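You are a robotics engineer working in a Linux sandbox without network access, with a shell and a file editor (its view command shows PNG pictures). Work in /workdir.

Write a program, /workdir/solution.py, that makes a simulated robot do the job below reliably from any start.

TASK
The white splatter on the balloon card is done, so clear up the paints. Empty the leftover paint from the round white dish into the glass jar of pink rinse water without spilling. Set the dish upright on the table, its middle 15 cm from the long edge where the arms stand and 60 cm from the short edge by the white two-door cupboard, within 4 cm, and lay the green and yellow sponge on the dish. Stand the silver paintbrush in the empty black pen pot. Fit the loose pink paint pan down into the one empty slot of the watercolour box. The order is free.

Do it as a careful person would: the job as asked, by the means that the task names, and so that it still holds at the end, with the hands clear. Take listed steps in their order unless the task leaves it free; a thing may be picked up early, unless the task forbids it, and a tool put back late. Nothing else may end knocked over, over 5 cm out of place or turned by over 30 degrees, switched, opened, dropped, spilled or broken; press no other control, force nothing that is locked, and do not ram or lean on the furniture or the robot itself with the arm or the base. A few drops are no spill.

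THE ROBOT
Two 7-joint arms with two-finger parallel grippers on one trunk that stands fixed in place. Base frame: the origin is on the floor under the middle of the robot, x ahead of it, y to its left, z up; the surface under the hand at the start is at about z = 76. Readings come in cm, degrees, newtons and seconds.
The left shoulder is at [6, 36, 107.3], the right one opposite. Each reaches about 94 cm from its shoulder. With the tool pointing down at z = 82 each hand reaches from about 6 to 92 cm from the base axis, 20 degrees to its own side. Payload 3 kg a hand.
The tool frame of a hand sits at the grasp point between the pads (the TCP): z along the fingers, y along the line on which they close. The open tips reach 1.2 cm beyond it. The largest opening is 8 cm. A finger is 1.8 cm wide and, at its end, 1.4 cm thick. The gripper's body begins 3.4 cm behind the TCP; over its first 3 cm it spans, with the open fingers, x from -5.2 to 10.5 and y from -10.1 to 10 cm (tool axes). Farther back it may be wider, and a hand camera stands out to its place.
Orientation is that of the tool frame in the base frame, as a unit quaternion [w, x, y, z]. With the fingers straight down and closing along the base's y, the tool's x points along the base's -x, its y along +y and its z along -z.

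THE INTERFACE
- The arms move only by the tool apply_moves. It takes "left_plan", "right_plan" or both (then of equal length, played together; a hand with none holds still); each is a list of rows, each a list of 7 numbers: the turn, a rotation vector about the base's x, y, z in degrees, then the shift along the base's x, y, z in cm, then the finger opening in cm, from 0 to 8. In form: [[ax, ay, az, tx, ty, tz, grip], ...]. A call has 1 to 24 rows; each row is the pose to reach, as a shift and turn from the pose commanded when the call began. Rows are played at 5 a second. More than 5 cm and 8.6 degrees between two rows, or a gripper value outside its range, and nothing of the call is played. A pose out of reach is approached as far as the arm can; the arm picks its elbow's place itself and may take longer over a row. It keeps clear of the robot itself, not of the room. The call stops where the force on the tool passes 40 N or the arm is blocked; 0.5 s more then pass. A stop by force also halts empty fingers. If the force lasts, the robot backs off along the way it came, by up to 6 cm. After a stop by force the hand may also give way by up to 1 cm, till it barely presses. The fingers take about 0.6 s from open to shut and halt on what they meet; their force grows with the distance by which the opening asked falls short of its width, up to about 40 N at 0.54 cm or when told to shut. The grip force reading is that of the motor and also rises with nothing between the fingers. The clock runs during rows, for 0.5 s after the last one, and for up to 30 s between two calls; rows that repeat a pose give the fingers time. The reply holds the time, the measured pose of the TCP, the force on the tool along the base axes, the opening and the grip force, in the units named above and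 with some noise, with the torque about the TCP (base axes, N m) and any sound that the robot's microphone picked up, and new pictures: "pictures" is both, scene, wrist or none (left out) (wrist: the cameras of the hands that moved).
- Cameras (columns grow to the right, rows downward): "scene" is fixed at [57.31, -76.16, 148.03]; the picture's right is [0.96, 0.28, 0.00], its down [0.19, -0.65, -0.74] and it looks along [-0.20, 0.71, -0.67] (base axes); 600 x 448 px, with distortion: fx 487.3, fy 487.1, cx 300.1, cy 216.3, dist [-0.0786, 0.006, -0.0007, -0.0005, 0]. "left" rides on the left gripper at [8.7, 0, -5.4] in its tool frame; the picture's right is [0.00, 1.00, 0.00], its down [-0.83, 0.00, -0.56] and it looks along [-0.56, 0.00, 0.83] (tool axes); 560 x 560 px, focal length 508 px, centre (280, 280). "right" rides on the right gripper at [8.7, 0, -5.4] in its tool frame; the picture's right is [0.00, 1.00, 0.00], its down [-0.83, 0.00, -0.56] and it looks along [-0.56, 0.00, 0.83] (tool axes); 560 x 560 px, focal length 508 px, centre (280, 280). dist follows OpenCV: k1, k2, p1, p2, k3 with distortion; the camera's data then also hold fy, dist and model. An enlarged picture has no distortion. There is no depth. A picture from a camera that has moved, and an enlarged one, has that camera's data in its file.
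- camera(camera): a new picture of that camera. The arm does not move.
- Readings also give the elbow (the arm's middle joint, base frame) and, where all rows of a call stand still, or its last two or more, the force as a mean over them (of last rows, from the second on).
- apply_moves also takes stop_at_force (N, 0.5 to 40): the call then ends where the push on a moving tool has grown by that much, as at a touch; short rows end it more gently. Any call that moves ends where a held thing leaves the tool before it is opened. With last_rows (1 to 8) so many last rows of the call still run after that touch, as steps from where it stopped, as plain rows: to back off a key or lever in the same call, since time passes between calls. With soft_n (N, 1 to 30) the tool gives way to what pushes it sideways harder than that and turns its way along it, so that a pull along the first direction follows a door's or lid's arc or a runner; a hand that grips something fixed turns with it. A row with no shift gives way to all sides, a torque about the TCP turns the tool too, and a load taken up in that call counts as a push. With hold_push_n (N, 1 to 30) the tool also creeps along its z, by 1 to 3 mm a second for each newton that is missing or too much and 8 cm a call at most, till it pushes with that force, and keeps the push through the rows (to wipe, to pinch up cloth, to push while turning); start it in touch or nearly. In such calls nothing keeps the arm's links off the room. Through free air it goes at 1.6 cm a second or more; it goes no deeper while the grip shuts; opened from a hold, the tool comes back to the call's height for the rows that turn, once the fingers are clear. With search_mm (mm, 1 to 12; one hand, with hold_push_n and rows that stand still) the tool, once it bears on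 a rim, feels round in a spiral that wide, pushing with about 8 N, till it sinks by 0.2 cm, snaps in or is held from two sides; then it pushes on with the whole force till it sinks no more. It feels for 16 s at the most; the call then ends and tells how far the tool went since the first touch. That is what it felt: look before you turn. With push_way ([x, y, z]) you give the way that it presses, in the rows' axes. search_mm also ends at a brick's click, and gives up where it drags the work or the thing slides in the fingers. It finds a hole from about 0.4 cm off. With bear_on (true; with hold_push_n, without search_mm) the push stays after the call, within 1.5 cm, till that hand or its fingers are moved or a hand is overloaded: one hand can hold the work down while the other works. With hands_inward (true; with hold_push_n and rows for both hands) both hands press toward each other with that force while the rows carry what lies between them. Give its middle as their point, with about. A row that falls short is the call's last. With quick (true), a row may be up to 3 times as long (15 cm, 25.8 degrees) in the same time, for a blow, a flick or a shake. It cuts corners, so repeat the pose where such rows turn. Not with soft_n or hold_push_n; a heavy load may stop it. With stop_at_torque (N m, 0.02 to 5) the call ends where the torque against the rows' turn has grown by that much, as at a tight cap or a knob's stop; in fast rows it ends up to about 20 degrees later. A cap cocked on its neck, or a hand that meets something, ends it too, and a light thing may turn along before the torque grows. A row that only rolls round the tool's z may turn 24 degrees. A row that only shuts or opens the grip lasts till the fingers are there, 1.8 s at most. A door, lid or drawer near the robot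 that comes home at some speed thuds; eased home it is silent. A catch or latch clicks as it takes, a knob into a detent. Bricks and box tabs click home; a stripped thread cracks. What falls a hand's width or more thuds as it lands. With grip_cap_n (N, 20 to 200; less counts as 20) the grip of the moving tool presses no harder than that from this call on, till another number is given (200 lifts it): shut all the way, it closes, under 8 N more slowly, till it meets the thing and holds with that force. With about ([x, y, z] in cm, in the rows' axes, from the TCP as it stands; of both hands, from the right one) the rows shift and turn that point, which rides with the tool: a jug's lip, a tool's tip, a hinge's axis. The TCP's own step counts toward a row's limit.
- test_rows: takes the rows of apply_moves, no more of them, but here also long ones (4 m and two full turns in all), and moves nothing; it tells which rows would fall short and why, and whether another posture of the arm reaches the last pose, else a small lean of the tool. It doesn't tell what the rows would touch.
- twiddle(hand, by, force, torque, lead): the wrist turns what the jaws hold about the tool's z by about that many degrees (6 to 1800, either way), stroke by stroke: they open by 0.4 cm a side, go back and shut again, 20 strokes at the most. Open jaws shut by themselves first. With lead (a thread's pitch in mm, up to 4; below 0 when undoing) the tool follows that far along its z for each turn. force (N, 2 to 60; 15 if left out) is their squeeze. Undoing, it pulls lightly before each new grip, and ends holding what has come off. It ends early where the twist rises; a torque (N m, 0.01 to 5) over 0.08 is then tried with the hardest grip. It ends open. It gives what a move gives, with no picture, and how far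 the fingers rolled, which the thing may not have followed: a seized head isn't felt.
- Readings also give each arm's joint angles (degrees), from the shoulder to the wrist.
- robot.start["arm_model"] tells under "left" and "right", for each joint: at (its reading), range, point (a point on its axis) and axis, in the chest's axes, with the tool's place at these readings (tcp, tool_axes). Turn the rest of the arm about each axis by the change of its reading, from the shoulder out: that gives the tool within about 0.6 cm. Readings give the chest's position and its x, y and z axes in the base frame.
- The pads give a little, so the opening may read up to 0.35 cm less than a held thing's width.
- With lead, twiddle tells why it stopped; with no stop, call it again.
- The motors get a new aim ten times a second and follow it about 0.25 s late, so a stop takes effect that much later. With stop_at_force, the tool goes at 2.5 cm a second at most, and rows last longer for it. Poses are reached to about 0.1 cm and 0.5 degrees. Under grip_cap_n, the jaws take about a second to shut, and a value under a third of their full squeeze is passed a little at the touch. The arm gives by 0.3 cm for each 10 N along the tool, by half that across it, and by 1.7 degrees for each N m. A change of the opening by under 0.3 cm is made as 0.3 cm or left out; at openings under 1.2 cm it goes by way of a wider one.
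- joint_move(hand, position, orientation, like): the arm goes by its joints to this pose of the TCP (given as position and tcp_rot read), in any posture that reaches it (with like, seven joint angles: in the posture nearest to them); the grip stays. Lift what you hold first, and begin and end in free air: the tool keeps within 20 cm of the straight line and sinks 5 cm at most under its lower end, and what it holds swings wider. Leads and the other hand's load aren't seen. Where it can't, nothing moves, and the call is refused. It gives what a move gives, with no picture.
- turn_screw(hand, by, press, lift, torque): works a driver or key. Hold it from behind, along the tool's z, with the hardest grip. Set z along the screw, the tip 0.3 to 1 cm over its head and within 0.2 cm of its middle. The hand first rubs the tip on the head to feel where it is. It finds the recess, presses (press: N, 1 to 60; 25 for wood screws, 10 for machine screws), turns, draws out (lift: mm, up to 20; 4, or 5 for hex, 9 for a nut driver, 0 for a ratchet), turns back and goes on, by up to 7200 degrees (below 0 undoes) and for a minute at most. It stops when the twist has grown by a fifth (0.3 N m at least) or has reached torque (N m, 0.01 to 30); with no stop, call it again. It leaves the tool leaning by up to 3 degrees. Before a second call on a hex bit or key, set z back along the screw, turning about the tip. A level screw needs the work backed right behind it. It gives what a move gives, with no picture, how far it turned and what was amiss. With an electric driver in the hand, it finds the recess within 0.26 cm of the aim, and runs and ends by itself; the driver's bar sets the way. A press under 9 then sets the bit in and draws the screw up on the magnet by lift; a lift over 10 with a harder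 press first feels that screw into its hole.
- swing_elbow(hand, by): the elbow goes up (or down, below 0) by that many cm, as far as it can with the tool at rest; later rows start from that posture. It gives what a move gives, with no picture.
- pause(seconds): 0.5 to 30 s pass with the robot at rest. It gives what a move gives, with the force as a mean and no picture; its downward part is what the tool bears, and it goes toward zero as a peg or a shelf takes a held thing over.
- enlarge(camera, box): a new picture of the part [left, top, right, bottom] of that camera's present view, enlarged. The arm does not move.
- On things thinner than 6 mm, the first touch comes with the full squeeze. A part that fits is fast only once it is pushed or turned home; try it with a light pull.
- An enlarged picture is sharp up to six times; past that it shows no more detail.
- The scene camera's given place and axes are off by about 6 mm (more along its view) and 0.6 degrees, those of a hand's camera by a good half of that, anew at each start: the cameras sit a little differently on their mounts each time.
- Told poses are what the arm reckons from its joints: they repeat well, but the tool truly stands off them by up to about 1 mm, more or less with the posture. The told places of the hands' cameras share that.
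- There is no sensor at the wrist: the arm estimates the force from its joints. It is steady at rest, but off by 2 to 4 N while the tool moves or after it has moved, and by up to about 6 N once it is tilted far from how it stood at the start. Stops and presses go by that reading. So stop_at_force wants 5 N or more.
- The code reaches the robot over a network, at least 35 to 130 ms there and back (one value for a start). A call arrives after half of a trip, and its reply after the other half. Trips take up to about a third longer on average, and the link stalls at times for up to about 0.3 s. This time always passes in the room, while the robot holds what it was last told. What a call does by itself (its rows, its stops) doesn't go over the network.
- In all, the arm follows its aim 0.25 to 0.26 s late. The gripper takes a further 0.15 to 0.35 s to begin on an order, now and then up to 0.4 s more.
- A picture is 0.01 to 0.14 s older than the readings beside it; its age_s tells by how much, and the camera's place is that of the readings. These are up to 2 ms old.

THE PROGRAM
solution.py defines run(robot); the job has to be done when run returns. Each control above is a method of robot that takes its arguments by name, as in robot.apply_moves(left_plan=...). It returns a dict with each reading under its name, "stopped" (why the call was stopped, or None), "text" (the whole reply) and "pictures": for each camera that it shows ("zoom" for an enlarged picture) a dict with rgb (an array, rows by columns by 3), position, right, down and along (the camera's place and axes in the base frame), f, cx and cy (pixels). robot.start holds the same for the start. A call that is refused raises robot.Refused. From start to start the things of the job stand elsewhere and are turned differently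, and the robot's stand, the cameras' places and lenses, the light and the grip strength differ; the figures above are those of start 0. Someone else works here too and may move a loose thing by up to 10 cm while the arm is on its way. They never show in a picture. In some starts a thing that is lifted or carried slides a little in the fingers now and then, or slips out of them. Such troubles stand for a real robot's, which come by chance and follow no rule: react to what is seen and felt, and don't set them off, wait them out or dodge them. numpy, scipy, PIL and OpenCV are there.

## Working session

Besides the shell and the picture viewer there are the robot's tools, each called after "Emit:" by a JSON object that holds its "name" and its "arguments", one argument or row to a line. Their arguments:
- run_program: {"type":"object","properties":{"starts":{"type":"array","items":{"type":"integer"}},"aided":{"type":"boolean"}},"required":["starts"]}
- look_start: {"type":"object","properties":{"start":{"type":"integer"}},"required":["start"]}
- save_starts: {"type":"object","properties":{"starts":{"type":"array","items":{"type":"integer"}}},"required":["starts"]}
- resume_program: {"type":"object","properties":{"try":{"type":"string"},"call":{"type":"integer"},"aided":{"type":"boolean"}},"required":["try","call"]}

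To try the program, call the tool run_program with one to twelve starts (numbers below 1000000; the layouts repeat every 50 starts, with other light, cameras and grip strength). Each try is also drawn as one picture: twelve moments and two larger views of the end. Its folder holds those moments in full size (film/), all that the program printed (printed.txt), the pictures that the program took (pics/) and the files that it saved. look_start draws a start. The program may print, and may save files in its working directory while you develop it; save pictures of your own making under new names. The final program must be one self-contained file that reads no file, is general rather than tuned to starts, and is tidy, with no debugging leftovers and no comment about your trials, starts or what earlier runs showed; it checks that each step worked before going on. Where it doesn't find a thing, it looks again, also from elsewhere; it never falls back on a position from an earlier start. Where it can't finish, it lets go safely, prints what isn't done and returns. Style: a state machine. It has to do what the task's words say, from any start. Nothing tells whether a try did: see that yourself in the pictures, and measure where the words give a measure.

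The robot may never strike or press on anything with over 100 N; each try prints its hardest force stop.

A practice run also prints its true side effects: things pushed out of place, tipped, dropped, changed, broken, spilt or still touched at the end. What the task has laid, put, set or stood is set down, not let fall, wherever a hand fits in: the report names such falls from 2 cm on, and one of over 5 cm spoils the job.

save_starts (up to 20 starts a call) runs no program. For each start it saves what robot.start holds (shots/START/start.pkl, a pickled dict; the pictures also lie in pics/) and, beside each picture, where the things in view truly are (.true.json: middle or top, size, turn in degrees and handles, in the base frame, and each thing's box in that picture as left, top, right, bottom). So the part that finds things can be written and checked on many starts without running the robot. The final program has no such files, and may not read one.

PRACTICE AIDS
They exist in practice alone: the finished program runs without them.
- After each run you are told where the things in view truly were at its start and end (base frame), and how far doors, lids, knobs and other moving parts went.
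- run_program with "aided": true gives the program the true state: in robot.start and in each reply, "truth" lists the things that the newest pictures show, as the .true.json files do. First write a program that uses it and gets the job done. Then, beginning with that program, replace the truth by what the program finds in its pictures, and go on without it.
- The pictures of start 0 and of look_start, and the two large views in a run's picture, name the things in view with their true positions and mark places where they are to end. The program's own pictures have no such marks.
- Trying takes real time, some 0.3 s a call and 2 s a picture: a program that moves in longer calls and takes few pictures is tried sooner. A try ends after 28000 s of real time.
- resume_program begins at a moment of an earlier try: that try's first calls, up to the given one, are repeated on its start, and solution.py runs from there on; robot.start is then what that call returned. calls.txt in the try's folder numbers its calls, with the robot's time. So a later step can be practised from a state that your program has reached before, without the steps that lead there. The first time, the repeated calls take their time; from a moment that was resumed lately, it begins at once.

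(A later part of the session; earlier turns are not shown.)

```bash
cd /workdir && ls && wc -l src/*.py && cat src/p1_head.py && sed -n 1,420p src/p2_vision.py
```

```text
__pycache__
dev
pics
runs
shots
solution.py
src
start0
view
  137 src/p1_head.py
  440 src/p2_vision.py
  359 src/p3_motion.py
  630 src/p4_job.py
 1566 total
"""Clear up the paints: fit the pink pan, empty and set the dish, lay the sponge, stand the brush.

Lengths are in cm and angles in degrees unless noted; poses are 4x4 matrices in the base frame.
The file has four parts: shapes, vision, motion, and the state machine that does the job.
"""
from collections import Counter, namedtuple
from itertools import islice, product

import cv2
import numpy as np
from scipy import ndimage, optimize
from scipy.spatial.transform import Rotation

# ======================================================================== shapes

TABLE_Z = 76.0
DISH_GOAL = (15.0, -60.0)       # from the table's corner between the arms' edge and the cupboard's
DISH_RADIUS, DISH_HEIGHT, DISH_WALL_SLOPE = 4.25, 2.7, 26.0
JAR_RADIUS, JAR_NECK_RADIUS, JAR_HEIGHT = 4.3, 3.85, 10.0
POT_RADIUS, POT_HEIGHT, POT_FLOOR = 4.0, 9.8, 0.4
SPONGE_SIZE = (9.5, 6.5, 3.2)
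PAN_SIZE = (3.3, 5.5, 1.1)
BRUSH_LENGTH = 21.7
BOX_HEIGHT = 1.95
PAN_PITCH = (4.22, 5.51)
BOX_MIDDLE, BOX_HALF = (-6.7, 11.0), (8.6, 14.0)    # in the frame of the empty slot
SYMMETRY = {"pan": 180.0, "sponge": 180.0, "dish": 1e-6, "jar": 1e-6, "pot": 1e-6}    # periods of the yaw

# Furniture and supplies that the arms keep clear of, from the same corner of the table:
# (x from, x to, y from, y to, z from, z to), with z from the table top.
KEEP_OUT = (
    (56, 90, -75, -53, 47, 58),     # head of the tall lamp
    (66, 90, -55, -14, 23, 37),     # panel lamp
    (58, 66, -39, -31, 0, 9),       # jar of clean water
    (51, 90, -21, 0, 0, 22),        # brush pot and bottles
    (74, 90, -109, -73, 0, 17),     # chest of drawers
    (57, 65, -110, -79, 0, 2),      # ink pads
    (30, 48, -31, -2, 0, 1.5),      # lid of the watercolour box
    (34, 72, -170, -116, 0, 9),     # stamps and heat tool
    (30, 90, 2, 60, 0, 28),         # cupboard
    (84, 99, -170, 60, 0, 99),      # wall
)

X, Y, Z = np.eye(3)
# An upright body: a rectangle of half sides `half` round `pose`, grown by `radius`.
Prism = namedtuple("Prism", "pose half radius bottom top")


def shift(x=0.0, y=0.0, z=0.0):
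    pose = np.eye(4)
    pose[:3, 3] = x, y, z
    return pose


def turn(axis, degrees):
    pose = np.eye(4)
    pose[:3, :3] = cv2.Rodrigues(np.radians(degrees) * np.asarray(axis, float))[0]
    return pose


def frame(x, y, z, yaw=0.0):
    return shift(x, y, z) @ turn(Z, yaw)


def inverse(pose):
    return np.linalg.inv(pose)


def place_of(pose):
    return pose[:3, 3]


def yaw_of(pose):
    return np.degrees(np.arctan2(pose[1, 0], pose[0, 0]))


def tilt_of(pose):
    return np.degrees(np.arccos(np.clip(pose[2, 2], -1, 1)))


def wrap(degrees, period=360.0):
    return (degrees + period / 2) % period - period / 2


def carry(pose, points):
    return np.asarray(points, float) @ pose[:3, :3].T + pose[:3, 3]


def raised(pose, by):
    return shift(z=by) @ pose


def at_height(pose, z):
    return raised(pose, z - pose[2, 3])


def upright(pose, z=TABLE_Z):
    return frame(pose[0, 3], pose[1, 3], z, yaw_of(pose))


def difference(a, b):
    """Distance and angle between two poses."""
    cosine = (np.trace(a[:3, :3].T @ b[:3, :3]) - 1) / 2
    return np.linalg.norm(place_of(a) - place_of(b)), np.degrees(np.arccos(np.clip(cosine, -1, 1)))


def apart(a, b):
    """Level distance between two poses."""
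    return np.linalg.norm(a[:2, 3] - b[:2, 3])


def between(a, b, share):
    pose = np.eye(4)
    step = Rotation.from_matrix(b[:3, :3] @ a[:3, :3].T).as_rotvec()
    pose[:3, :3] = cv2.Rodrigues(step * share)[0] @ a[:3, :3]
    pose[:3, 3] = place_of(a) + share * (place_of(b) - place_of(a))
    return pose


def distance_to_prisms(points, prisms):
    nearest = np.full(points.shape[:-1], np.inf)
    for prism in prisms:
        local = np.abs((points[..., :2] - prism.pose[:2, 3]) @ prism.pose[:2, :2]) - prism.half
        level = np.hypot(np.maximum(local[..., 0], 0), np.maximum(local[..., 1], 0)) - prism.radius
        upright = np.maximum(points[..., 2] - prism.top, prism.bottom - points[..., 2])
        outside = np.hypot(np.maximum(level, 0), np.maximum(upright, 0))
        nearest = np.minimum(nearest, outside + np.minimum(np.maximum(level, upright), 0))
    return nearest


class Setback(Exception):
    """A step did not work out; the state machine lets go, looks again and retries."""


class Refusal(Setback):
    """The robot refused a call, and nothing moved."""

# ======================================================================== vision

# What a thing looks like, in its own frame. The outline has a row (point, tangent, offset to the right)
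# for each spot on an edge; a patch is (such rows, picture layer, weight). A match needs `enough` score.
Model = namedtuple("Model", "outline patches enough")
Match = namedtuple("Match", "score pose")

# Colour layers: middle hue, half width, least and most saturation.
TINTS = {"pink": (332, 20, 0.24, 1), "rinse": (355, 24, 0.08, 0.42), "red": (8, 26, 0.35, 1),
         "yellow": (48, 17, 0.35, 1), "green": (120, 32, 0.17, 1), "mint": (172, 20, 0.3, 1),
         "blue": (225, 24, 0.3, 1), "glass": (150, 40, 0.02, 0.25), "wood": (34, 22, 0.12, 0.6),
         "grey": (0, 999, -1, 0.15)}
# The pans of the box by their layers, row by row from the empty slot.
PALETTE = (("", "green", "yellow", "red", "red"), ("", "mint", "mint", "dark", ""),
           ("", "dark", "blue", "dark", "blue"), ("", "dark", "dark", "red", "yellow"))
# The brush's radius along its length, from the end of the handle.
BRUSH_PROFILE = ((0, 3.4, 6.4, 9.4, 12, 15.4, 16.4, 19.6, 20.3, 21.7), (.17, .3, .42, .5, .53, .47, .44, .27, .31, .04))
PAINT_HALF = (1.52, 2.59)


def circle(radius, z, count=40):
    angle = np.linspace(0, 2 * np.pi, count, endpoint=False)
    cosine, sine, zero = np.cos(angle), np.sin(angle), np.zeros(count)
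    return np.column_stack([radius * cosine, radius * sine, zero + z, -sine, cosine, zero, zero])


def line(start, end, count):
    way = np.subtract(end, start)
    shares = (np.arange(count)[:, None] + 0.5) / count
    return np.column_stack([start + shares * way, np.tile(way / np.linalg.norm(way), (count, 1)), np.zeros(count)])


def rectangle(half, z, grow=0.0, count=10, middle=(0, 0)):
    corners = [(middle[0] + i * (half[0] + grow), middle[1] + k * (half[1] + grow), z)
               for i, k in ((1, 1), (-1, 1), (-1, -1), (1, -1), (1, 1))]
    return np.vstack([line(start, end, count) for start, end in zip(corners, corners[1:])])


def flanks(start, end, count, share=1.0):
    """Both sides of a stretch of the brush, at a share of its radius."""
    rows = np.vstack([line((start, 0, 0), (end, 0, 0), count), line((end, 0, 0), (start, 0, 0), count)])
    rows[:, 6] = share * np.interp(rows[:, 0], *BRUSH_PROFILE)
    return rows


def slab_model(half, z, layer, darkness, enough):
    """A flat top of one colour."""
    inside = np.vstack([rectangle(half, z, -0.35, 6), rectangle(np.multiply(half, 0.4), z, 0, 2)])
    outline = rectangle(half, z)
    return Model(outline, [(inside, layer, 0.5), (rectangle(half, z, 0.45, 6), layer, -0.7),
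                           (inside, "dark", darkness), (outline, "rise", -0.3)], enough)


def rims_model(middles, z, layer, enough):
    """Pans by the step from their paint to their white rim; the first has this colour."""
    rims = np.vstack([rectangle(PAINT_HALF, z, 0, 16, middle) for middle in middles])
    return Model(rims[::4], [(rims, "rise", -2.0), (rectangle(PAINT_HALF, z, -0.6, 4, middles[0]), layer, 1.0)], enough)


def box_model():
    cells = {(-row * PAN_PITCH[0], column * PAN_PITCH[1]): layer
             for row, layers in enumerate(PALETTE) for column, layer in enumerate(layers)}
    patches = [(np.vstack([rectangle(PAINT_HALF, 0, -0.7, 1, middle) for middle in cells if cells[middle] == layer]),
                layer, 0.06 * count) for layer, count in Counter(cells.values()).items() if layer]
    return Model(np.vstack([rectangle(PAINT_HALF, 0, 0.1, 2, middle) for middle in cells]), patches, 1.1)


def corner_model():
    def edges(inward, count):
        return [line((inward, -inward, 0), (12, -inward, 0), count), line((inward, -12, 0), (inward, -inward, 0), count)]
    inside = np.vstack([*edges(1.5, 6), line((3, -3, 0), (12, -12, 0), 6)])
    return Model(np.vstack(edges(0, 20)), [(inside, "grey", 0.4), (inside, "wood", -0.4), (edges(-1.5, 10)[0], "wood", 0.4),
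                                           (line((-1.2, -3.5, 0), (-1.2, 0, 0), 8), "wood", 0.5)], 1.42)


def fingers_model(gap):
    """The fingers' camera side, with the seam between the dark pad and the bright metal."""
    def both(start, end, count):
        start, end = np.add([start, end], (0, gap / 2, 0))
        return np.vstack([line(start, end, count), line(end * (1, -1, 1), start * (1, -1, 1), count)])
    seam = np.vstack([both((0.9, 0.93, -0.65), (0.9, 0.93, 0.8), 12), both((0, 0.83, -0.67), (0.9, 0.83, -0.67), 4)])
    return Model(np.vstack([seam, both((0.9, 0.1, 0.88), (0.9, 1.35, 0.88), 12), both((0.9, 0.15, -0.67), (0.9, 0.9, -0.67), 6),
                            both((0.9, 1.42, -0.65), (0.9, 1.42, 0.8), 6)]), [(seam, "rise", -0.6)], 0.85)


MODELS = {
    "corner": corner_model(),
    "box": box_model(),
    "jar": Model(np.vstack([circle(JAR_NECK_RADIUS, JAR_HEIGHT, 50), circle(JAR_RADIUS - 0.1, 0.4, 20)]),
                 [(np.vstack([circle(3.3, 1, 14), circle(3.3, 3.5, 14), circle(1.5, 2, 6)]), "rinse", 1.0),
                  (circle(5.6, 2, 20), "rinse", -0.5), (circle(3.68, 9.7, 30), "glass", 0.4)], 0.98),
    "pot": Model(np.vstack([circle(POT_RADIUS - 0.1, POT_HEIGHT - 0.1, 50), circle(POT_RADIUS - 0.1, 0.3, 25)]),
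                 [(circle(POT_RADIUS - 0.15, POT_HEIGHT - 0.1, 24), "light", -0.25), (circle(2.6, 0.4, 12), "light", -0.2),
                  (circle(5.2, POT_HEIGHT, 16), "light", 0.3), (circle(3, 4, 16), "grey", 0.2)], 0.75),
    "dish": Model(circle(DISH_RADIUS, DISH_HEIGHT, 60),
                  [(circle(DISH_RADIUS, DISH_HEIGHT, 60), "rise", 0.6), (circle(3.3, DISH_HEIGHT, 16), "light", 0.1),
                   (circle(1.6, DISH_HEIGHT, 8), "light", 0.1), (circle(5.2, DISH_HEIGHT, 16), "light", -0.2),
                   (circle(2.8, DISH_HEIGHT, 16), "grey", 0.2)], 1.35),
    "sponge": slab_model(np.divide(SPONGE_SIZE[:2], 2), SPONGE_SIZE[2], "green", 0.1, 0.92),
    "pan": slab_model(PAINT_HALF, PAN_SIZE[2], "pink", -0.5, 1.08),
    "brush": Model(flanks(0, BRUSH_LENGTH, 42),
                   [(flanks(0, 15, 30), "rise", 0.6), (flanks(0, 2.5, 6), "rise", 0.2), (flanks(-2.8, -0.3, 6), "rise", -0.2),
                    (flanks(0, 15, 14, 0.4), "grey", 0.2), (flanks(-1, 4, 6, 5), "grey", 0.3),
                    (flanks(0, 12, 14, 3), "dark", -0.5)], 1.33),
}
HELD_MODELS = {
    "pan": rims_model([(0, 0)], PAN_SIZE[2], "pink", 2.2),
    "dish": Model(circle(DISH_RADIUS, DISH_HEIGHT, 90), [(circle(DISH_RADIUS, DISH_HEIGHT, 90), "rise", 0.6)], 0.4),
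}
STANDING_BRUSH = Model(flanks(0, 19, 40), [(flanks(0, 15, 30), "rise", 0.6)], 0.8)
BESIDE_SLOT = rims_model([(-row * PAN_PITCH[0], column * PAN_PITCH[1])
                          for row, column in ((0, 1), (0, 2), (1, 1), (1, 2), (2, 0), (2, 1))], 0, "green", 2.8)
# Points whose hull holds a thing, or a finger beside the middle of its pad.
BODIES = {"pan": list(product((-1.7, 1.7), (-2.8, 2.8), (0, PAN_SIZE[2]))),
          "sponge": list(product((-4.9, 4.9), (-3.4, 3.4), (0, SPONGE_SIZE[2]))),
          "brush": [*product((0, 17), (-0.6, 0.6), (-0.6, 0.6)), *product((BRUSH_LENGTH,), (-0.3, 0.3), (0,))],
          "dish": np.vstack([circle(4.5, DISH_HEIGHT), circle(3.3, 0)])[:, :3],
          "jar": np.vstack([circle(4.6, JAR_HEIGHT), circle(4.6, 0)])[:, :3],
          "pot": np.vstack([circle(4.3, POT_HEIGHT), circle(4.3, 0)])[:, :3]}
FINGER = np.array([(x, y, z) for x in (-1.1, 1.1)
                   for y, z in ((0.45, 1.4), (1.5, 1.4), (0.45, -1.6), (1.9, -1.6), (1.3, -3.4), (3.6, -3.4))])
# How each thing is searched for: its colour, the point that has this colour, and the yaws to try.
SEARCHES = {"corner": (None, (0, 0, 0), (0,)),
            "box": ("mint", (-PAN_PITCH[0], PAN_PITCH[1], 0), range(0, 360, 6)),
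            "pan": ("pink", (0, 0, PAN_SIZE[2]), range(0, 180, 12)),
            "sponge": ("green", (0, 0, SPONGE_SIZE[2]), range(0, 180, 10)),
            "dish": (None, (0, 0, DISH_HEIGHT), (0,)), "jar": (None, (0, 0, 4), (0,)), "pot": (None, (0, 0, 5), (0,))}


class Picture:
    """A picture in neutral colours, with its camera, and with the parts that are covered."""

    def __init__(self, shot, gains, mount):
        self.rgb = (shot["rgb"] * gains / 255).astype(np.float32)
        self.camera = shift(*shot["position"])
        self.camera[:3, :3] = np.column_stack([shot["right"], shot["down"], shot["along"]])
        self.camera = self.camera @ mount
        self.focal, self.centre = shot["f"], np.array([shot["cx"], shot["cy"]])
        self.free = np.ones(self.rgb.shape[:2], np.float32)
        self.layers = {}

    def pixels(self, points):
        local = carry(inverse(self.camera), points)
        return local[:, :2] / np.maximum(local[:, 2:], 1) * self.focal + self.centre

    def silhouette(self, points):
        return cv2.fillConvexPoly(np.zeros_like(self.free), cv2.convexHull(self.pixels(points).astype(np.int32)), 1)

    def cover(self, points):
        self.free *= 1 - self.silhouette(points)

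    def cast(self, pixels, z):
        """Where the rays through these pixels meet the level z."""
        rays = np.column_stack([(pixels - self.centre) / self.focal, np.ones(len(pixels))]) @ self.camera[:3, :3].T
        return place_of(self.camera) + rays * (z - self.camera[2, 3]) / np.minimum(rays[:, 2:], -0.05)

    def project(self, poses, rows):
        """Pixels and edge directions of a model's rows, for a stack of poses."""
        local = (inverse(self.camera) @ poses).astype(np.float32)
        points = rows[:, :3].astype(np.float32) @ local[:, :3, :3].transpose(0, 2, 1) + local[:, None, :3, 3]
        tangents = rows[:, 3:6].astype(np.float32) @ local[:, :3, :3].transpose(0, 2, 1)
        depth = np.maximum(points[..., 2:], 0.5)
        flat = points[..., :2] / depth
        ways = tangents[..., :2] - flat * tangents[..., 2:]
        ways /= np.linalg.norm(ways, axis=-1, keepdims=True) + 1e-6
        flat += ways[..., ::-1] * (-1, 1) * rows[:, 6:] / depth
        return (flat * self.focal + self.centre).astype(np.float32), ways

    def layer(self, name, blur):
        if (name, blur) not in self.layers:
            if name in ("edges", "rise"):
                image = self.slopes(name, blur)
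            else:
                image = cv2.GaussianBlur(self.layer(name, 0), (0, 0), blur / 2) if blur else self.colour(name)
            self.layers[name, blur] = image.astype(np.float32)
        return self.layers[name, blur]

    def colour(self, name):
        smooth = cv2.GaussianBlur(self.rgb, (0, 0), 1)
        if name in ("light", "dark"):
            light = np.tanh(2 * np.log((smooth.mean(2) + 0.01) / np.median(smooth)))
            return light if name == "light" else np.clip(-2 - light / 0.3, 0, 1)
        hue, saturation, _ = cv2.split(cv2.cvtColor(smooth, cv2.COLOR_RGB2HSV))
        middle, width, least, most = TINTS[name]
        inside = np.minimum((width - np.abs(wrap(hue - middle))) / 8,
                            np.minimum(saturation - least, most - saturation) / 0.06)
        return np.clip(inside + 0.5, 0, 1)

    def slopes(self, name, blur):
        """Edges as the cosine and sine of twice their angle; the rise as the way that has white on its left."""
        scale = max(0.8, blur / 2.5)
        smooth = cv2.GaussianBlur(np.sqrt(self.rgb if name == "edges" else self.rgb.min(2)), (0, 0), scale)
        across, down = (cv2.Sobel(smooth, cv2.CV_32F, i, 1 - i) * scale / 8 for i in (1, 0))
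        if name == "edges":
            xx, yy, xy = (across * across).mean(2), (down * down).mean(2), (across * down).mean(2)
            field = np.dstack([yy - xx, -2 * xy]) / (xx + yy + 0.012 ** 2)[..., None]
        else:
            field = np.dstack([-down, across]) / np.sqrt(across ** 2 + down ** 2 + 0.02 ** 2)[..., None]
        return cv2.GaussianBlur(field, (0, 0), 0.6 * blur)

    def scores(self, model, poses, blur, least_seen):
        """How well the model fits at each pose; what is out of sight beyond 1 - least_seen counts against it."""
        total = 0
        for rows, name, weight in [(model.outline, "edges", 1.0), *model.patches]:
            pixels, ways = self.project(poses, rows)
            values, seen = (cv2.remap(image, pixels, None, cv2.INTER_LINEAR) for image in (self.layer(name, blur), self.free))
            if name == "edges":
                ways = np.dstack([ways[..., 0] ** 2 - ways[..., 1] ** 2, 2 * ways[..., 0] * ways[..., 1]])
            if values.ndim == 3:
                values = (values * ways).sum(2)
            total += weight * (values * seen).sum(1) / np.maximum(seen.sum(1), least_seen * len(rows))
        return total

    def blur_for(self, length, pose):
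        """The blur, a power of two in pixels, that spans about this length at a pose."""
        pixels = length * self.focal / np.linalg.norm(place_of(pose) - place_of(self.camera))
        return int(2 ** np.clip(np.round(np.log2(pixels)), 0, 4))

    def refine(self, model, pose, spreads, pivot, least_seen, rounds=15):
        """The best match near a pose; spreads are the likely shifts and turns in the pivot's axes."""
        random = np.random.default_rng(0)
        mean, spread = np.zeros(6), np.eye(6)
        first_blur = self.blur_for(0.5 * max(spreads[:3]), pivot)

        def stepped(steps):
            moves = np.tile(np.eye(4), (len(steps), 1, 1))
            moves[:, :3, :3] = Rotation.from_rotvec(steps[:, 3:] * spreads[3:], degrees=True).as_matrix()
            moves[:, :3, 3] = steps[:, :3] * spreads[:3]
            return pivot @ moves @ inverse(pivot) @ pose

        for done in range(rounds):
            blur = max(1, first_blur >> (4 * done // rounds))
            steps = mean + random.normal(size=(250, 6)) @ np.linalg.cholesky(spread).T
            scores = self.scores(model, stepped(steps), blur, least_seen)
            best = steps[np.argsort(0.005 * ((steps * np.sign(spreads)) ** 2).sum(1) - scores)[:20]]
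            spread = 0.25 * spread + 0.75 * (best - mean).T @ (best - mean) / len(best) + 1e-6 * np.eye(6)
            mean = best.mean(0)
        found = stepped(mean[None])
        return Match(float(self.scores(model, found, self.blur_for(0.07, pivot), least_seen)[0]), found[0])

    def best_of(self, model, poses, count, least_seen):
        """The best few of many rough poses, none close to another."""
        chosen = []
        if len(poses):
            blur = self.blur_for(0.35, shift(*self.cast(self.centre[None], TABLE_Z)[0]))
            scores = np.concatenate([self.scores(model, poses[first:first + 2000], blur, least_seen)
                                     for first in range(0, len(poses), 2000)])
            for pose in poses[np.argsort(-scores)[:300]]:
                if len(chosen) < count and all(apart(pose, other) > 1.5 or difference(pose, other)[1] > 25 for other in chosen):
                    chosen.append(pose)
        return chosen

    def spots(self, z, step, layer=None):
        """A grid of points on the level z, on what has this colour."""
        pixels = max(3, int(step * self.focal / (self.camera[2, 3] - z)))
        wanted = self.free if layer is None else self.free * self.layer(layer, 4)
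        rows, columns = np.nonzero(wanted[::pixels, ::pixels] > 0.5)
        points = self.cast(np.column_stack([columns, rows]) * pixels, z)
        return points[np.linalg.norm(points - place_of(self.camera), axis=1) < 90]


def brush_guesses(picture, box):
    """Poses of a brush along the long straight edges of the picture."""
    grey = (np.sqrt(picture.rgb.min(2)).clip(0, 1) * 255).astype(np.uint8)
    segments = cv2.createLineSegmentDetector().detect(grey)[0]
    poses = []
    for segment, z in product([] if segments is None else segments.reshape(-1, 2, 2), (0.5, 1.2)):
        a, b = picture.cast(segment, TABLE_Z + z)
        if 2.5 < np.linalg.norm(b - a) < BRUSH_LENGTH:
            for start, end in ((a, b), (b, a)):
                yaw = np.degrees(np.arctan2(*(end - start)[1::-1]))
                poses += [frame(*start, yaw + swerve) @ shift(-back, side)
                          for back in (0, 2, 4.5, 8, 12) for side, swerve in ((0.25, 2), (-0.25, -2), (0.45, 0), (-0.45, 0))]
    poses = np.array(poses).reshape(-1, 4, 4)
    return resting(poses[(distance_to_box(poses, box) > 1) & (distance_to_box(poses @ shift(7), box) > 1.5)], box, 1.2)


def resting(brushes, box, margin):
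    """Brushes with the same ends and headings, propped up where they come within the margin of the box."""
    flat = np.array([upright(pose, TABLE_Z + 0.2) for pose in brushes]).reshape(-1, 4, 4)
    free_length = np.full(len(flat), np.inf)
    for along in np.arange(BRUSH_LENGTH - 2, 7, -0.25):
        free_length[distance_to_box(flat @ shift(along), box) < margin] = along + 1.5 * margin
    return np.array([pose @ turn(Y, -max(1.5, np.degrees((BOX_HEIGHT + 0.3) / length)))
                     for pose, length in zip(flat, free_length)]).reshape(-1, 4, 4)


def rough_guesses(picture, name, places):
    """Poses to begin a search from, clear of other things; but the pan may lie on the box, the sponge on the dish."""
    box = places.get("box")
    if name == "brush":
        return brush_guesses(picture, box)
    layer, anchor, yaws = SEARCHES[name]
    turned = np.array([turn(Z, yaw) @ shift(*np.negative(anchor)) for yaw in yaws])
    vessels = [Prism(places[other], (0, 0), 6, -np.inf, np.inf) for other in ("jar", "pot") if other in places.keys() - {name}]
    stacks = []
    for level in {"box": (BOX_HEIGHT,), "pan": (0, BOX_HEIGHT), "sponge": (0, DISH_HEIGHT)}.get(name, (0,)):
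        points = picture.spots(TABLE_Z + level + anchor[2], 0.9 if layer else 0.6, layer)
        poses = np.tile(turned, (len(points), 1, 1))
        poses[:, :3, 3] += np.repeat(points, len(yaws), axis=0)
        if name == "pan":
            poses = poses[(distance_to_box(poses, box) <= 0) == (level > 0)]
        elif name != "box":
            poses = poses[(distance_to_box(poses, box) > 2) & (distance_to_prisms(poses[:, :3, 3], vessels) > 0)]
        stacks.append(poses)
    return np.concatenate(stacks)


def distance_to_box(poses, box):
    outline = [] if box is None else [Prism(box @ shift(*BOX_MIDDLE), BOX_HALF, 0.3, -np.inf, np.inf)]
    return distance_to_prisms(poses[:, :3, 3], outline)


def search(picture, name, least_seen, places, near=None):
    """The best match of a thing that lies on the table, anywhere or near its last place."""
    model, guesses = MODELS[name], rough_guesses(picture, name, places)
    if near is not None:
        guesses = guesses[np.linalg.norm(guesses[:, :2, 3] - near[:2, 3], axis=1) < 12]
    guesses = picture.best_of(model, guesses, 6 if name == "brush" else 4, least_seen)
    turning = {"corner": 1.5, "box": 2.5, "pan": 5, "sponge": 5, "brush": 1.5}.get(name, 0)
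    spreads = (0.6, 0.35, 0, 0, 0, turning) if name == "brush" else (0.45, 0.45, 0.15, 0, 0, turning)

    def refined(guess):
        score, pose = picture.refine(model, guess, spreads, upright(guess, guess[2, 3]), least_seen)
        return Match(score, at_height(pose, guess[2, 3]))

    best = max(map(refined, guesses + [near] * (near is not None)), key=lambda match: match.score, default=Match(0.0, None))
    return refined(resting([best.pose], places.get("box"), 0.25)[0]) if name == "brush" and best.score else best


class Eyes:
    """Finds and checks things with the hands' cameras, and keeps their places up to date."""

    def __init__(self, link, places):
        self.link, self.places, self.gains, self.mounts = link, places, {}, {}

    def picture(self, arm):
        shot = self.link.call("camera", camera=arm.name)["pictures"][arm.name]
        if arm.name not in self.gains:
            colours = shot["rgb"][::4, ::4].reshape(-1, 3) + 1.0
            greys = colours[(colours.min(1) > 0.72 * colours.max(1)) & (np.abs(colours.mean(1) - 140) < 95)]
            self.gains[arm.name] = 1 / np.median(greys / greys.mean(1, keepdims=True), axis=0)
        picture = Picture(shot, self.gains[arm.name], self.mounts.get(arm.name, shift()))
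        for side in (-1, 1):
            picture.cover(carry(arm.pose, (FINGER + (0, arm.gap / 2, 0)) * (1, side, 1)))
        return picture

    def calibrate(self, arm):
        """Measure how the camera sits on its mount, from where it sees the half-open fingers."""
        picture, model = self.picture(arm), fingers_model(arm.gap)
        picture.free[:] = 1
        pivot = shift(*place_of(arm.pose) - place_of(picture.camera)) @ picture.camera
        score, seen = max((picture.refine(model, pivot @ shift(z=depth) @ inverse(pivot) @ arm.pose, (0.3, 0.3, 0.4, 0, 0, 0),
                                          pivot, 0.9) for depth in (-0.7, 0, 0.7)), key=lambda match: match.score)
        if score > model.enough:
            self.mounts[arm.name] = shift(*-place_of(inverse(pivot) @ seen))

    def scan(self, pictures, name):
        """Look for a thing anywhere in these pictures; with no place to go by, the match has to be clearer."""
        best = 1.2 * MODELS[name].enough
        for picture in pictures:
            score, pose = search(picture, name, 0.9, self.places)
            picture.layers.clear()
            if score > best:
                best, self.places[name] = score, pose

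    def find(self, picture, name):
        """Look for a thing round its last place; tells whether it is there."""
        before = self.places[name]
        score, pose = search(picture, name, 0.6, self.places, before)
        if score < MODELS[name].enough:
            return False
        turned = yaw_of(pose) - yaw_of(before)
        self.places[name] = pose @ turn(Z, wrap(turned, SYMMETRY.get(name, 360)) - turned)
        return True

    def find_slot(self, picture):
        """Measure the slot closely from the pans beside it; tells whether they are where expected."""
        before = self.places["box"]
        score, pose = picture.refine(BESIDE_SLOT, before, (0.4, 0.4, 0.15, 0, 0, 1), before, 0.15)
        if score > BESIDE_SLOT.enough:
            self.places["box"] = pose
        return score > BESIDE_SLOT.enough

    def slot_has_stayed(self, picture):
        """Whether the little that shows beside the held pan is still where the slot was measured."""
        slot = self.places["box"]
        score, pose = picture.refine(BESIDE_SLOT, slot, (0.08, 0.08, 0, 0, 0, 0), slot, 0.04)
        return score > 0.65 * BESIDE_SLOT.enough and apart(pose, slot) < 0.3

    def find_held(self, arm, name, expected):
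        """The pose of the thing in the fingers, turned only if that fits clearly better; else the expected one."""
        picture, model = self.picture(arm), HELD_MODELS[name]
        least_seen, rocking = {"pan": (0.7, 0), "dish": (0.3, 1.5)}[name]
        slid, turned = (picture.refine(model, expected, (0.35, 0.3, 0.35, *turns), arm.pose, least_seen)
                        for turns in ((0, 0, 0), (rocking, 4, rocking)))
        score, pose = turned if turned.score > 1.07 * slid.score else slid
        return pose if score > model.enough else expected

    def sponge_is_held(self, arm, expected):
        picture = self.picture(arm)
        body = picture.silhouette(carry(expected, BODIES["sponge"])) > 0
        return (picture.layer("green", 0) + picture.layer("yellow", 0))[body].mean() > 0.55

    def pan_is_seated(self, picture):
        """Whether pink paint lies in the slot, in line and level with the pans beside it."""
        if not (self.find_slot(picture) or self.find(picture, "box") and self.find_slot(picture)):
            return False
        slot = self.places["box"]
        seat = raised(slot, -PAN_SIZE[2])
        score, pan = picture.refine(MODELS["pan"], seat, (0.2, 0.2, 0.4, 3, 3, 2), slot, 0.6)
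        return score > MODELS["pan"].enough and difference(pan, seat)[0] < 0.02 * difference(picture.camera, seat)[0]

    def dish_is_empty(self, picture):
        """Seen from above, a pool of paint is of one colour, but the bare floor of the dish is stained."""
        floor = picture.silhouette(carry(self.places["dish"], circle(2.3, 0.7)[:, :3])) > 0
        colours = cv2.GaussianBlur(picture.rgb, (0, 0), 1.5)[floor]
        warmth = 1 - colours[:, 1:].min(1) / np.maximum(colours[:, 0], 0.01)
        return np.percentile(warmth, 98) - np.median(warmth) > 0.06
```

```bash
cd /workdir && sed -n 420,440p src/p2_vision.py && cat src/p3_motion.py
```

```text
    def sponge_is_laid(self, picture):
        """Whether the sponge lies level at the height of the dish's rim, over the dish."""
        if not self.find(picture, "sponge"):
            return False
        sponge = self.places["sponge"]
        return sponge[2, 3] > TABLE_Z + DISH_HEIGHT / 2 and apart(sponge, self.places["dish"]) < 2.5

    def brush_is_stood(self, picture):
        """Whether the brush leans from the floor of the pot against its rim."""
        poses = np.array([upright(self.places["pot"]) @ frame(0, 0, POT_FLOOR + 0.2, yaw) @ shift(-back, side)
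                          @ turn(Y, np.degrees(np.arctan2(back + 3.2, POT_HEIGHT - POT_FLOOR)) - 90)
                          for yaw in range(0, 360, 4) for back in (1, 2.2, 3.4) for side in (-1, -0.5, 0, 0.5, 1)])
        return any(picture.refine(STANDING_BRUSH, pose, (0.4, 0.4, 0, 2, 2, 0), upright(pose), 0.6).score
                   > STANDING_BRUSH.enough for pose in picture.best_of(STANDING_BRUSH, poses, 4, 0.6))

    def has_stayed(self, name, before, now):
        """Whether a fair share of a thing's edges is in the same place in two pictures from one spot."""
        body = before.silhouette(carry(self.places[name], BODIES[name])) * before.free * now.free > 0
        edges, later = before.layer("edges", 1)[body], now.layer("edges", 1)[body]
        return (edges * later).sum() >= 0.5 * (edges * edges).sum()
# ======================================================================== motion

Route = namedtuple("Route", "cost poses note")
Plan = namedtuple("Plan", "cost arm joints route")

CAMERA_PITCH = 34.2
CAMERA = shift(8.7, 0, -5.4) @ turn(Y, -CAMERA_PITCH) @ turn(Z, 90)     # in the tool frame
# The hand and wrist as spheres (x, y, z, radius) in the tool frame.
HAND_SPHERES = np.array(
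    [(x, y, -4.4, 1.0) for x in (-1, 1) for y in np.linspace(-9.3, 9.3, 7)]
    + [(0, y, -8, 2.4) for y in (-8, -4, 4, 8)]
    + [(-5.2, -1.4, -3.4, 0), (-5.2, 1.4, -3.4, 0), (-4.2, 0, -6.3, 1.4)]
    + [(9.2, 0, -5.4, 2.2), (6, 0, -7.3, 1.2), (0, -7, -12, 3.2), (0, 7, -12, 3.2)]
    + [(0, 0, -12.5, 4.8), (0, 0, -18, 5.2), (0, 0, -24, 5.2)])
# Joint angles of an idle arm: out to its side, with the hand's camera looking back over the table.
PARKED = {"left": (-100, 25, 2, 117, 36, 131, 22), "right": (-110, 26, 21, 123, 29, 133, 24)}


def leaning(lean, roll=0.0):
    """The tool pointing down, with its camera on the -x side; the fingers lean towards +x."""
    return turn(X, roll) @ turn(Y, 180 - lean)


def backed(pose, by):
    return pose @ shift(z=-by)


def swing(start, end, yaw_turn):
    """Three poses that lead from start to end while turning by yaw_turn about the vertical."""
    unturned = turn(Z, -yaw_turn) @ end
    unturned[:3, 3] = place_of(end)
    poses = []
    for share in (1 / 3, 2 / 3, 1):
        pose = between(start, unturned, share)
        pose[:3, :3] = turn(Z, yaw_turn * share)[:3, :3] @ pose[:3, :3]
        poses.append(pose)
    return poses


def distance_to_link(points, start, end):
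    along = (end - start)[:, None]
    offset = points - start[:, None]
    share = np.clip((offset * along).sum(-1) / (along * along).sum(-1), 0, 1)
    return np.linalg.norm(offset - share[..., None] * along, axis=-1)


def hand_clearance(tools, prisms, opening):
    """Least room that the hand leaves, for each of a stack of tool poses; the fingertips just have to fit."""
    def carried(points):
        return np.asarray(points) @ tools[:, :3, :3].transpose(0, 2, 1) + tools[:, None, :3, 3]

    middles = carried(HAND_SPHERES[:, :3])
    room = np.minimum(distance_to_prisms(middles, prisms), middles[..., 2] - TABLE_Z + 0.7) - HAND_SPHERES[:, 3]
    tips = carried([(x, side * (opening / 2 + 0.7), 0.5) for x in (-0.4, 0.4) for side in (-1, 1)])
    return np.where(distance_to_prisms(tips, prisms).min(1) > 0.8, room.min(1), -1)


class Kinematics:
    """One arm's joints (radians), worked on for many postures at once."""

    def __init__(self, model, chest):
        self.zero = np.radians(model["at"])
        self.low, self.high = np.radians(model["range"]).T
        self.points = np.array(model["point"]) + chest
        self.axes = np.array(model["axis"]) / np.linalg.norm(model["axis"], axis=1)[:, None]
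        self.cross = np.array([np.cross(np.eye(3), axis) for axis in self.axes])
        self.tool = shift(*(np.array(model["tcp"]) + chest))
        self.tool[:3, :3] = Rotation.from_matrix(np.array(model["tool_axes"]).T).as_matrix()

    def forward(self, joints):
        """Tool poses, and a point and the direction of each joint's axis."""
        rotation, offset = np.tile(np.eye(3), (len(joints), 1, 1)), np.zeros((len(joints), 3))
        points, axes = [], []
        for point, axis, cross, angle in zip(self.points, self.axes, self.cross, (joints - self.zero).T):
            points.append(rotation @ point + offset)
            axes.append(rotation @ axis)
            angle = angle[:, None, None]
            rotation = rotation @ (np.eye(3) + np.sin(angle) * cross + (1 - np.cos(angle)) * (cross @ cross))
            offset = points[-1] - rotation @ point
        moved = np.tile(np.eye(4), (len(joints), 1, 1))
        moved[:, :3, :3], moved[:, :3, 3] = rotation, offset
        return moved @ self.tool, np.stack(points, 1), np.stack(axes, 1)

    def solve(self, joints, goals, rounds):
        """Least-motion steps towards the goals; gives the postures and which of them got there."""
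        lever = 30.0
        for _ in range(rounds):
            tools, points, axes = self.forward(joints)
            twist = Rotation.from_matrix(goals[:, :3, :3] @ tools[:, :3, :3].transpose(0, 2, 1)).as_rotvec()
            error = np.hstack([(goals[:, :3, 3] - tools[:, :3, 3]) / lever, twist])
            size = np.linalg.norm(error, axis=1)
            error *= np.minimum(1, 0.5 / (size + 1e-9))[:, None]
            rates = np.concatenate([np.cross(axes, tools[:, None, :3, 3] - points) / lever, axes], 2)
            weights = np.linalg.solve(rates.transpose(0, 2, 1) @ rates + 1e-3 * np.eye(6), error[..., None])
            joints = np.clip(joints + (rates @ weights)[..., 0], self.low + 0.04, self.high - 0.04)
        return joints, size * lever < 0.3

    def margin(self, joints):
        """Degrees to the nearest joint limit, or to the stretched elbow."""
        to_limit = np.degrees(np.minimum(joints - self.low, self.high - joints)).min(1)
        return np.minimum(to_limit, np.degrees(joints[:, 3]) - 32)

    def links(self, joints):
        """The column, upper arm and forearm as (start, end, radius)."""
        points = self.forward(joints)[1]
        shoulder, elbow, wrist = points[:, 0], points[:, 3], points[:, 5]
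        return [(shoulder - 30 * Z, shoulder, 7.5), (shoulder, elbow, 7.0), (elbow, wrist, 5.0)]

    def clearance(self, joints, prisms, opening, other_links):
        """Least room between this arm and the room, itself and the other arm."""
        tools, points, axes = self.forward(joints)
        elbow, wrist = points[:, 3], points[:, 5]
        forearm = np.stack([wrist + 8 * axes[:, 5]] + [wrist + k * (elbow - wrist) for k in (0, .25, .5, .75, 1)], 1)
        hand = HAND_SPHERES[:, :3] @ tools[:, :3, :3].transpose(0, 2, 1) + tools[:, None, :3, 3]
        column, upper_arm, own_forearm = self.links(joints)
        rooms = [hand_clearance(tools, prisms, opening),
                 np.minimum(distance_to_prisms(forearm, prisms), forearm[..., 2] - TABLE_Z).min(1) - 7]
        for start, end, radius in [column, upper_arm, *other_links]:
            rooms.append((distance_to_link(hand, start, end) - HAND_SPHERES[:, 3]).min(1) - radius)
        for start, end, radius in [column, *other_links]:
            rooms.append(distance_to_link(forearm, start, end).min(1) - radius - 6.5)
        start, end, radius = own_forearm
        rooms.append((distance_to_link(hand[:, :-3], start, end) - HAND_SPHERES[:-3, 3]).min(1) - radius + 2)
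        return np.min(rooms, 0)

    def seeds(self, goals, random):
        """Varied elbow-up postures that face the goals."""
        count = len(goals)
        reach = goals[:, :2, 3] - self.points[0, :2]
        heading = np.arctan2(reach[:, 1], reach[:, 0]) * self.axes[0, 2]
        sideways = random.uniform(-0.9, 0.9, count)
        return np.stack([heading + sideways, random.uniform(-0.4, 0.8, count), -sideways,
                         random.uniform(1.3, 2.6, count), random.normal(0, 1.0, count),
                         random.uniform(0.3, 1.8, count), random.uniform(-3.3, 1.7, count)], 1)


class Link:
    """The robot, with its latest readings."""

    def __init__(self, robot):
        self.robot, self.reply = robot, robot.start

    def call(self, control, **arguments):
        try:
            reply = getattr(self.robot, control)(**arguments)
        except self.robot.Refused as refusal:
            raise Refusal(f"{control} was refused: {refusal}") from None
        if "left_position" in reply:
            self.reply = reply
        return reply


class Arm:
    def __init__(self, link, name):
        self.link, self.name = link, name
        self.kinematics = Kinematics(link.reply["arm_model"][name], np.array(link.reply["chest position"]))
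        self.opening = 8.0
        self.parked = np.radians(PARKED[name])

    def reading(self, what):
        return np.array(self.link.reply[f"{self.name}_{what}"], float)

    @property
    def pose(self):
        pose = shift(*self.reading("position"))
        pose[:3, :3] = Rotation.from_quat(np.roll(self.reading("tcp_rot"), -1)).as_matrix()
        return pose

    @property
    def joints(self):
        return np.radians(self.reading("joint angles"))

    @property
    def gap(self):
        return float(self.reading("finger_gap"))

    def rows(self, poses):
        here, rows, twist = self.pose, [], np.zeros(3)
        for pose in poses:
            short = Rotation.from_matrix(pose[:3, :3] @ here[:3, :3].T).as_rotvec(degrees=True)
            long_way = short * (1 - 360 / max(np.linalg.norm(short), 1e-6))
            twist = short if np.linalg.norm(short - twist) <= np.linalg.norm(long_way - twist) else long_way
            rows.append([*twist.tolist(), *(place_of(pose) - place_of(here)).tolist(), self.opening])
        return rows

    def play(self, poses, **options):
        return self.link.call("apply_moves", **{f"{self.name}_plan": self.rows(poses)}, pictures="none", **options)

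    def follow(self, poses, step=3.5, swivel=7.5, ease=False, **options):
        """Go through the poses in rows of at most step and swivel; gives why it was stopped, or None."""
        path = [self.pose, *poses]
        lengths = [max(far / step, angle / swivel, 1e-3) for far, angle in map(difference, path, path[1:])]
        marks = np.concatenate([[0], np.cumsum(lengths)])
        calls = int(np.ceil(marks[-1] / (15 if ease else 23)))
        count = int(np.ceil(marks[-1] / calls * (1.5 if ease else 1)))
        shares = np.arange(1, count + 1) / count
        if ease:
            shares = shares * shares * (3 - 2 * shares)
        for call in range(calls):
            stations = np.interp((call + shares) / calls * marks[-1], marks, np.arange(len(path)))
            legs = np.minimum(stations.astype(int), len(poses) - 1)
            rows = [between(path[leg], path[leg + 1], station - leg) for leg, station in zip(legs, stations)]
            stopped = self.play(rows + rows[-1:], **options)["stopped"]
            if stopped:
                return stopped
            far, angle = difference(self.pose, rows[-1])
            if far > 1.0 or angle > 4:
                return "the pose is out of reach"
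        return None

    def move(self, poses, **options):
        stopped = self.follow(poses, **options)
        if stopped:
            raise Setback(f"the {self.name} arm was stopped: {stopped}")

    def can_follow(self, poses):
        path = [between(a, b, share) for a, b in zip([self.pose, *poses], poses) for share in (0.5, 1)]
        reply = self.link.call("test_rows", **{f"{self.name}_plan": self.rows(path)})
        return not any("fall short" in key for key in reply)

    def set_fingers(self, opening, **options):
        self.opening = float(opening)
        for _ in range(2):
            if not self.play([self.pose] * 4, **options)["stopped"]:
                break

    def go_to_joints(self, goal):
        """Follow a straight line in joint space, in legs short enough to keep to it; False if refused."""
        start = self.joints
        legs = int(np.abs((goal - start) * (1, 1, 1, 1, .7, .7, .4)).max() / np.radians(45)) + 1
        for joints in np.linspace(start, goal, legs + 1)[1:]:
            tool = self.kinematics.forward(joints[None])[0][0]
            orientation = np.roll(Rotation.from_matrix(tool[:3, :3]).as_quat(), 1)
            try:
                stopped = self.link.call("joint_move", hand=self.name, position=place_of(tool).tolist(),
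                                         orientation=orientation.tolist(), like=np.degrees(joints).tolist())["stopped"]
            except Refusal:
                return False
            if stopped:
                raise Setback(f"the {self.name} arm was stopped: {stopped}")
        return True


class Planner:
    """Picks, among candidate tool routes, those that an arm can follow with the most room."""

    def __init__(self, arms):
        self.arms = arms
        self.random = np.random.default_rng(0)

    def other(self, arm):
        return next(other for other in self.arms if other is not arm)

    def other_links(self, arm, joints):
        kinematics = self.other(arm).kinematics
        tool = kinematics.forward(joints[None])[0]
        hand = tool[:, :3, 3] - 7 * tool[:, :3, 2]
        links = [(start, end, radius + 3) for start, end, radius in kinematics.links(joints[None])]
        return links + [(hand, hand - 15 * tool[:, :3, 2], 11.0)]

    def choose(self, routes, prisms, opening, arm=None, from_here=False):
        """Plans, best first. With from_here the routes begin at the arm's present posture."""
        poses = np.array([route.poses for route in routes])
        room = hand_clearance(poses.reshape(-1, 4, 4), prisms, opening).reshape(len(poses), -1)
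        room = room[:, int(from_here):].min(1)
        costs = np.array([route.cost for route in routes])
        order = np.argsort(costs + self.crowding(room) + self.random.uniform(0, 3, len(room)))
        order = order[room[order] > 0.3]
        plans = []
        for first in range(0, min(len(order), 1200), 200):
            batch = order[first:first + 200]
            for candidate in [arm] if arm else self.arms:
                tried = batch if from_here else np.repeat(batch, max(3, 300 // len(batch)))
                for index, joints, cost in zip(*self.rehearse(candidate, poses[tried], prisms, opening, from_here)):
                    plans.append(Plan(cost + costs[tried[index]], candidate, joints, routes[tried[index]]))
            if plans and min(plan.cost for plan in plans) < 4 + first / 100:
                break
        best = {}
        for plan in sorted(plans, key=lambda plan: plan.cost):
            best.setdefault((plan.arm.name, id(plan.route)), plan)
        return list(best.values())

    @staticmethod
    def crowding(room):
        return 6 * np.maximum(0, 1 - room / 2.5) ** 2 + 1.5 * np.maximum(0, 1 - room / 6)

    def rehearse(self, arm, poses, prisms, opening, from_here):
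        """Track each route as the arm would; gives the indices, first postures and costs of those that work."""
        kinematics = arm.kinematics
        other_links = self.other_links(arm, self.other(arm).parked)
        if from_here:
            first, alive = np.tile(arm.joints, (len(poses), 1)), np.arange(len(poses))
            room, margin = np.full(len(poses), np.inf), np.full(len(poses), np.inf)
        else:
            second = poses[:, min(1, poses.shape[1] - 1)]
            first = kinematics.solve(kinematics.seeds(second, self.random), second, 30)[0]
            first, reached = kinematics.solve(first, poses[:, 0], 7)
            room, margin = kinematics.clearance(first, prisms, opening, other_links), kinematics.margin(first)
            alive = np.flatnonzero(reached & (margin > 4) & (room > 1))
        joints, motion = first.copy(), np.zeros(len(poses))
        for leg in range(poses.shape[1] - 1):
            if not len(alive):
                break
            start, end = poses[:, leg], poses[:, leg + 1]
            twist = Rotation.from_matrix(end[:, :3, :3] @ start[:, :3, :3].transpose(0, 2, 1)).as_rotvec()
            way = end[:, :3, 3] - start[:, :3, 3]
            steps = int(max(np.linalg.norm(way[alive], axis=1).max() / 6,
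                            np.linalg.norm(twist[alive], axis=1).max() / 0.25)) + 1
            for share in np.arange(1, steps + 1) / steps:
                goals = start[alive]
                goals[:, :3, :3] = Rotation.from_rotvec(twist[alive] * share).as_matrix() @ goals[:, :3, :3]
                goals[:, :3, 3] += way[alive] * share
                moved, reached = kinematics.solve(joints[alive], goals, 4)
                motion[alive] += np.abs(moved - joints[alive]).max(1)
                joints[alive] = moved
                margin[alive] = np.minimum(margin[alive], kinematics.margin(moved))
                room[alive] = np.minimum(room[alive], kinematics.clearance(moved, prisms, opening, other_links))
                alive = alive[reached & (margin[alive] > 2.5) & (room[alive] > 0.3)]
                if not len(alive):
                    break
        costs = (self.crowding(room) + 5 * np.maximum(0, 1 - margin / 22) ** 2 + 0.15 * motion
                 + 0.25 * np.abs(first - arm.joints).max(1) + 0.3 * np.abs(first[:, 2]))
        return alive, first[alive], costs[alive]

    def ways(self, arm, goal, prisms):
        """Chains of postures that take an empty hand to the goal high over the table, short ones first."""
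        kinematics, start = arm.kinematics, arm.joints
        other_links = self.other_links(arm, self.other(arm).joints)

        def room(postures):
            over_things = hand_clearance(raised(kinematics.forward(postures)[0], -11), [], 8.0)
            return np.minimum(kinematics.clearance(postures, prisms, 8.0, other_links), over_things)

        shares = np.linspace(0, 1, 14)[:, None]
        at_start, at_goal = np.minimum(room(np.array([start, goal])) - 0.5, 3.0)
        needed = np.interp(np.linspace(0, 1, 3 * len(shares)), (0, .15, .3, .7, .85, 1),
                           (at_start, at_start, 2, 2, at_goal, at_goal))
        for spread in (0, 0.15, 0.25, 0.35, 0.5, 0.5, 0.7, 0.7):
            chains = np.tile(np.linspace(start, goal, 4), (40 if spread else 1, 1, 1))
            chains[:, 1:3] += spread * (self.random.normal(0, 0.8, (len(chains), 1, 7)) - (0, 0.6, 0, 0, 0, 0, 0)
                                        + self.random.normal(0, 0.5, (len(chains), 2, 7)))
            chains[:, 1:3] = np.clip(chains[:, 1:3], kinematics.low + 0.1, kinematics.high - 0.1)
            postures = chains[:, :3, None] + shares * np.diff(chains, axis=1)[:, :, None]
            free = (room(postures.reshape(-1, 7)).reshape(len(chains), -1) >= needed).all(1)
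            lengths = np.linalg.norm(np.diff(chains, axis=1), axis=2).sum(1)
            for index in sorted(np.flatnonzero(free), key=lengths.__getitem__)[:2]:
                yield chains[index, 1:] if spread else [goal]

    def travel(self, arm, goal, prisms):
        """Bring an empty hand to a posture; tells whether it got there."""
        for retry in range(3):
            if np.abs(goal - arm.joints).max() < 0.02:
                return True
            way = next(islice(self.ways(arm, goal, prisms), retry, None), None)
            if way is None:
                return False
            if all(arm.go_to_joints(posture) for posture in way):
                return True
        return False
```

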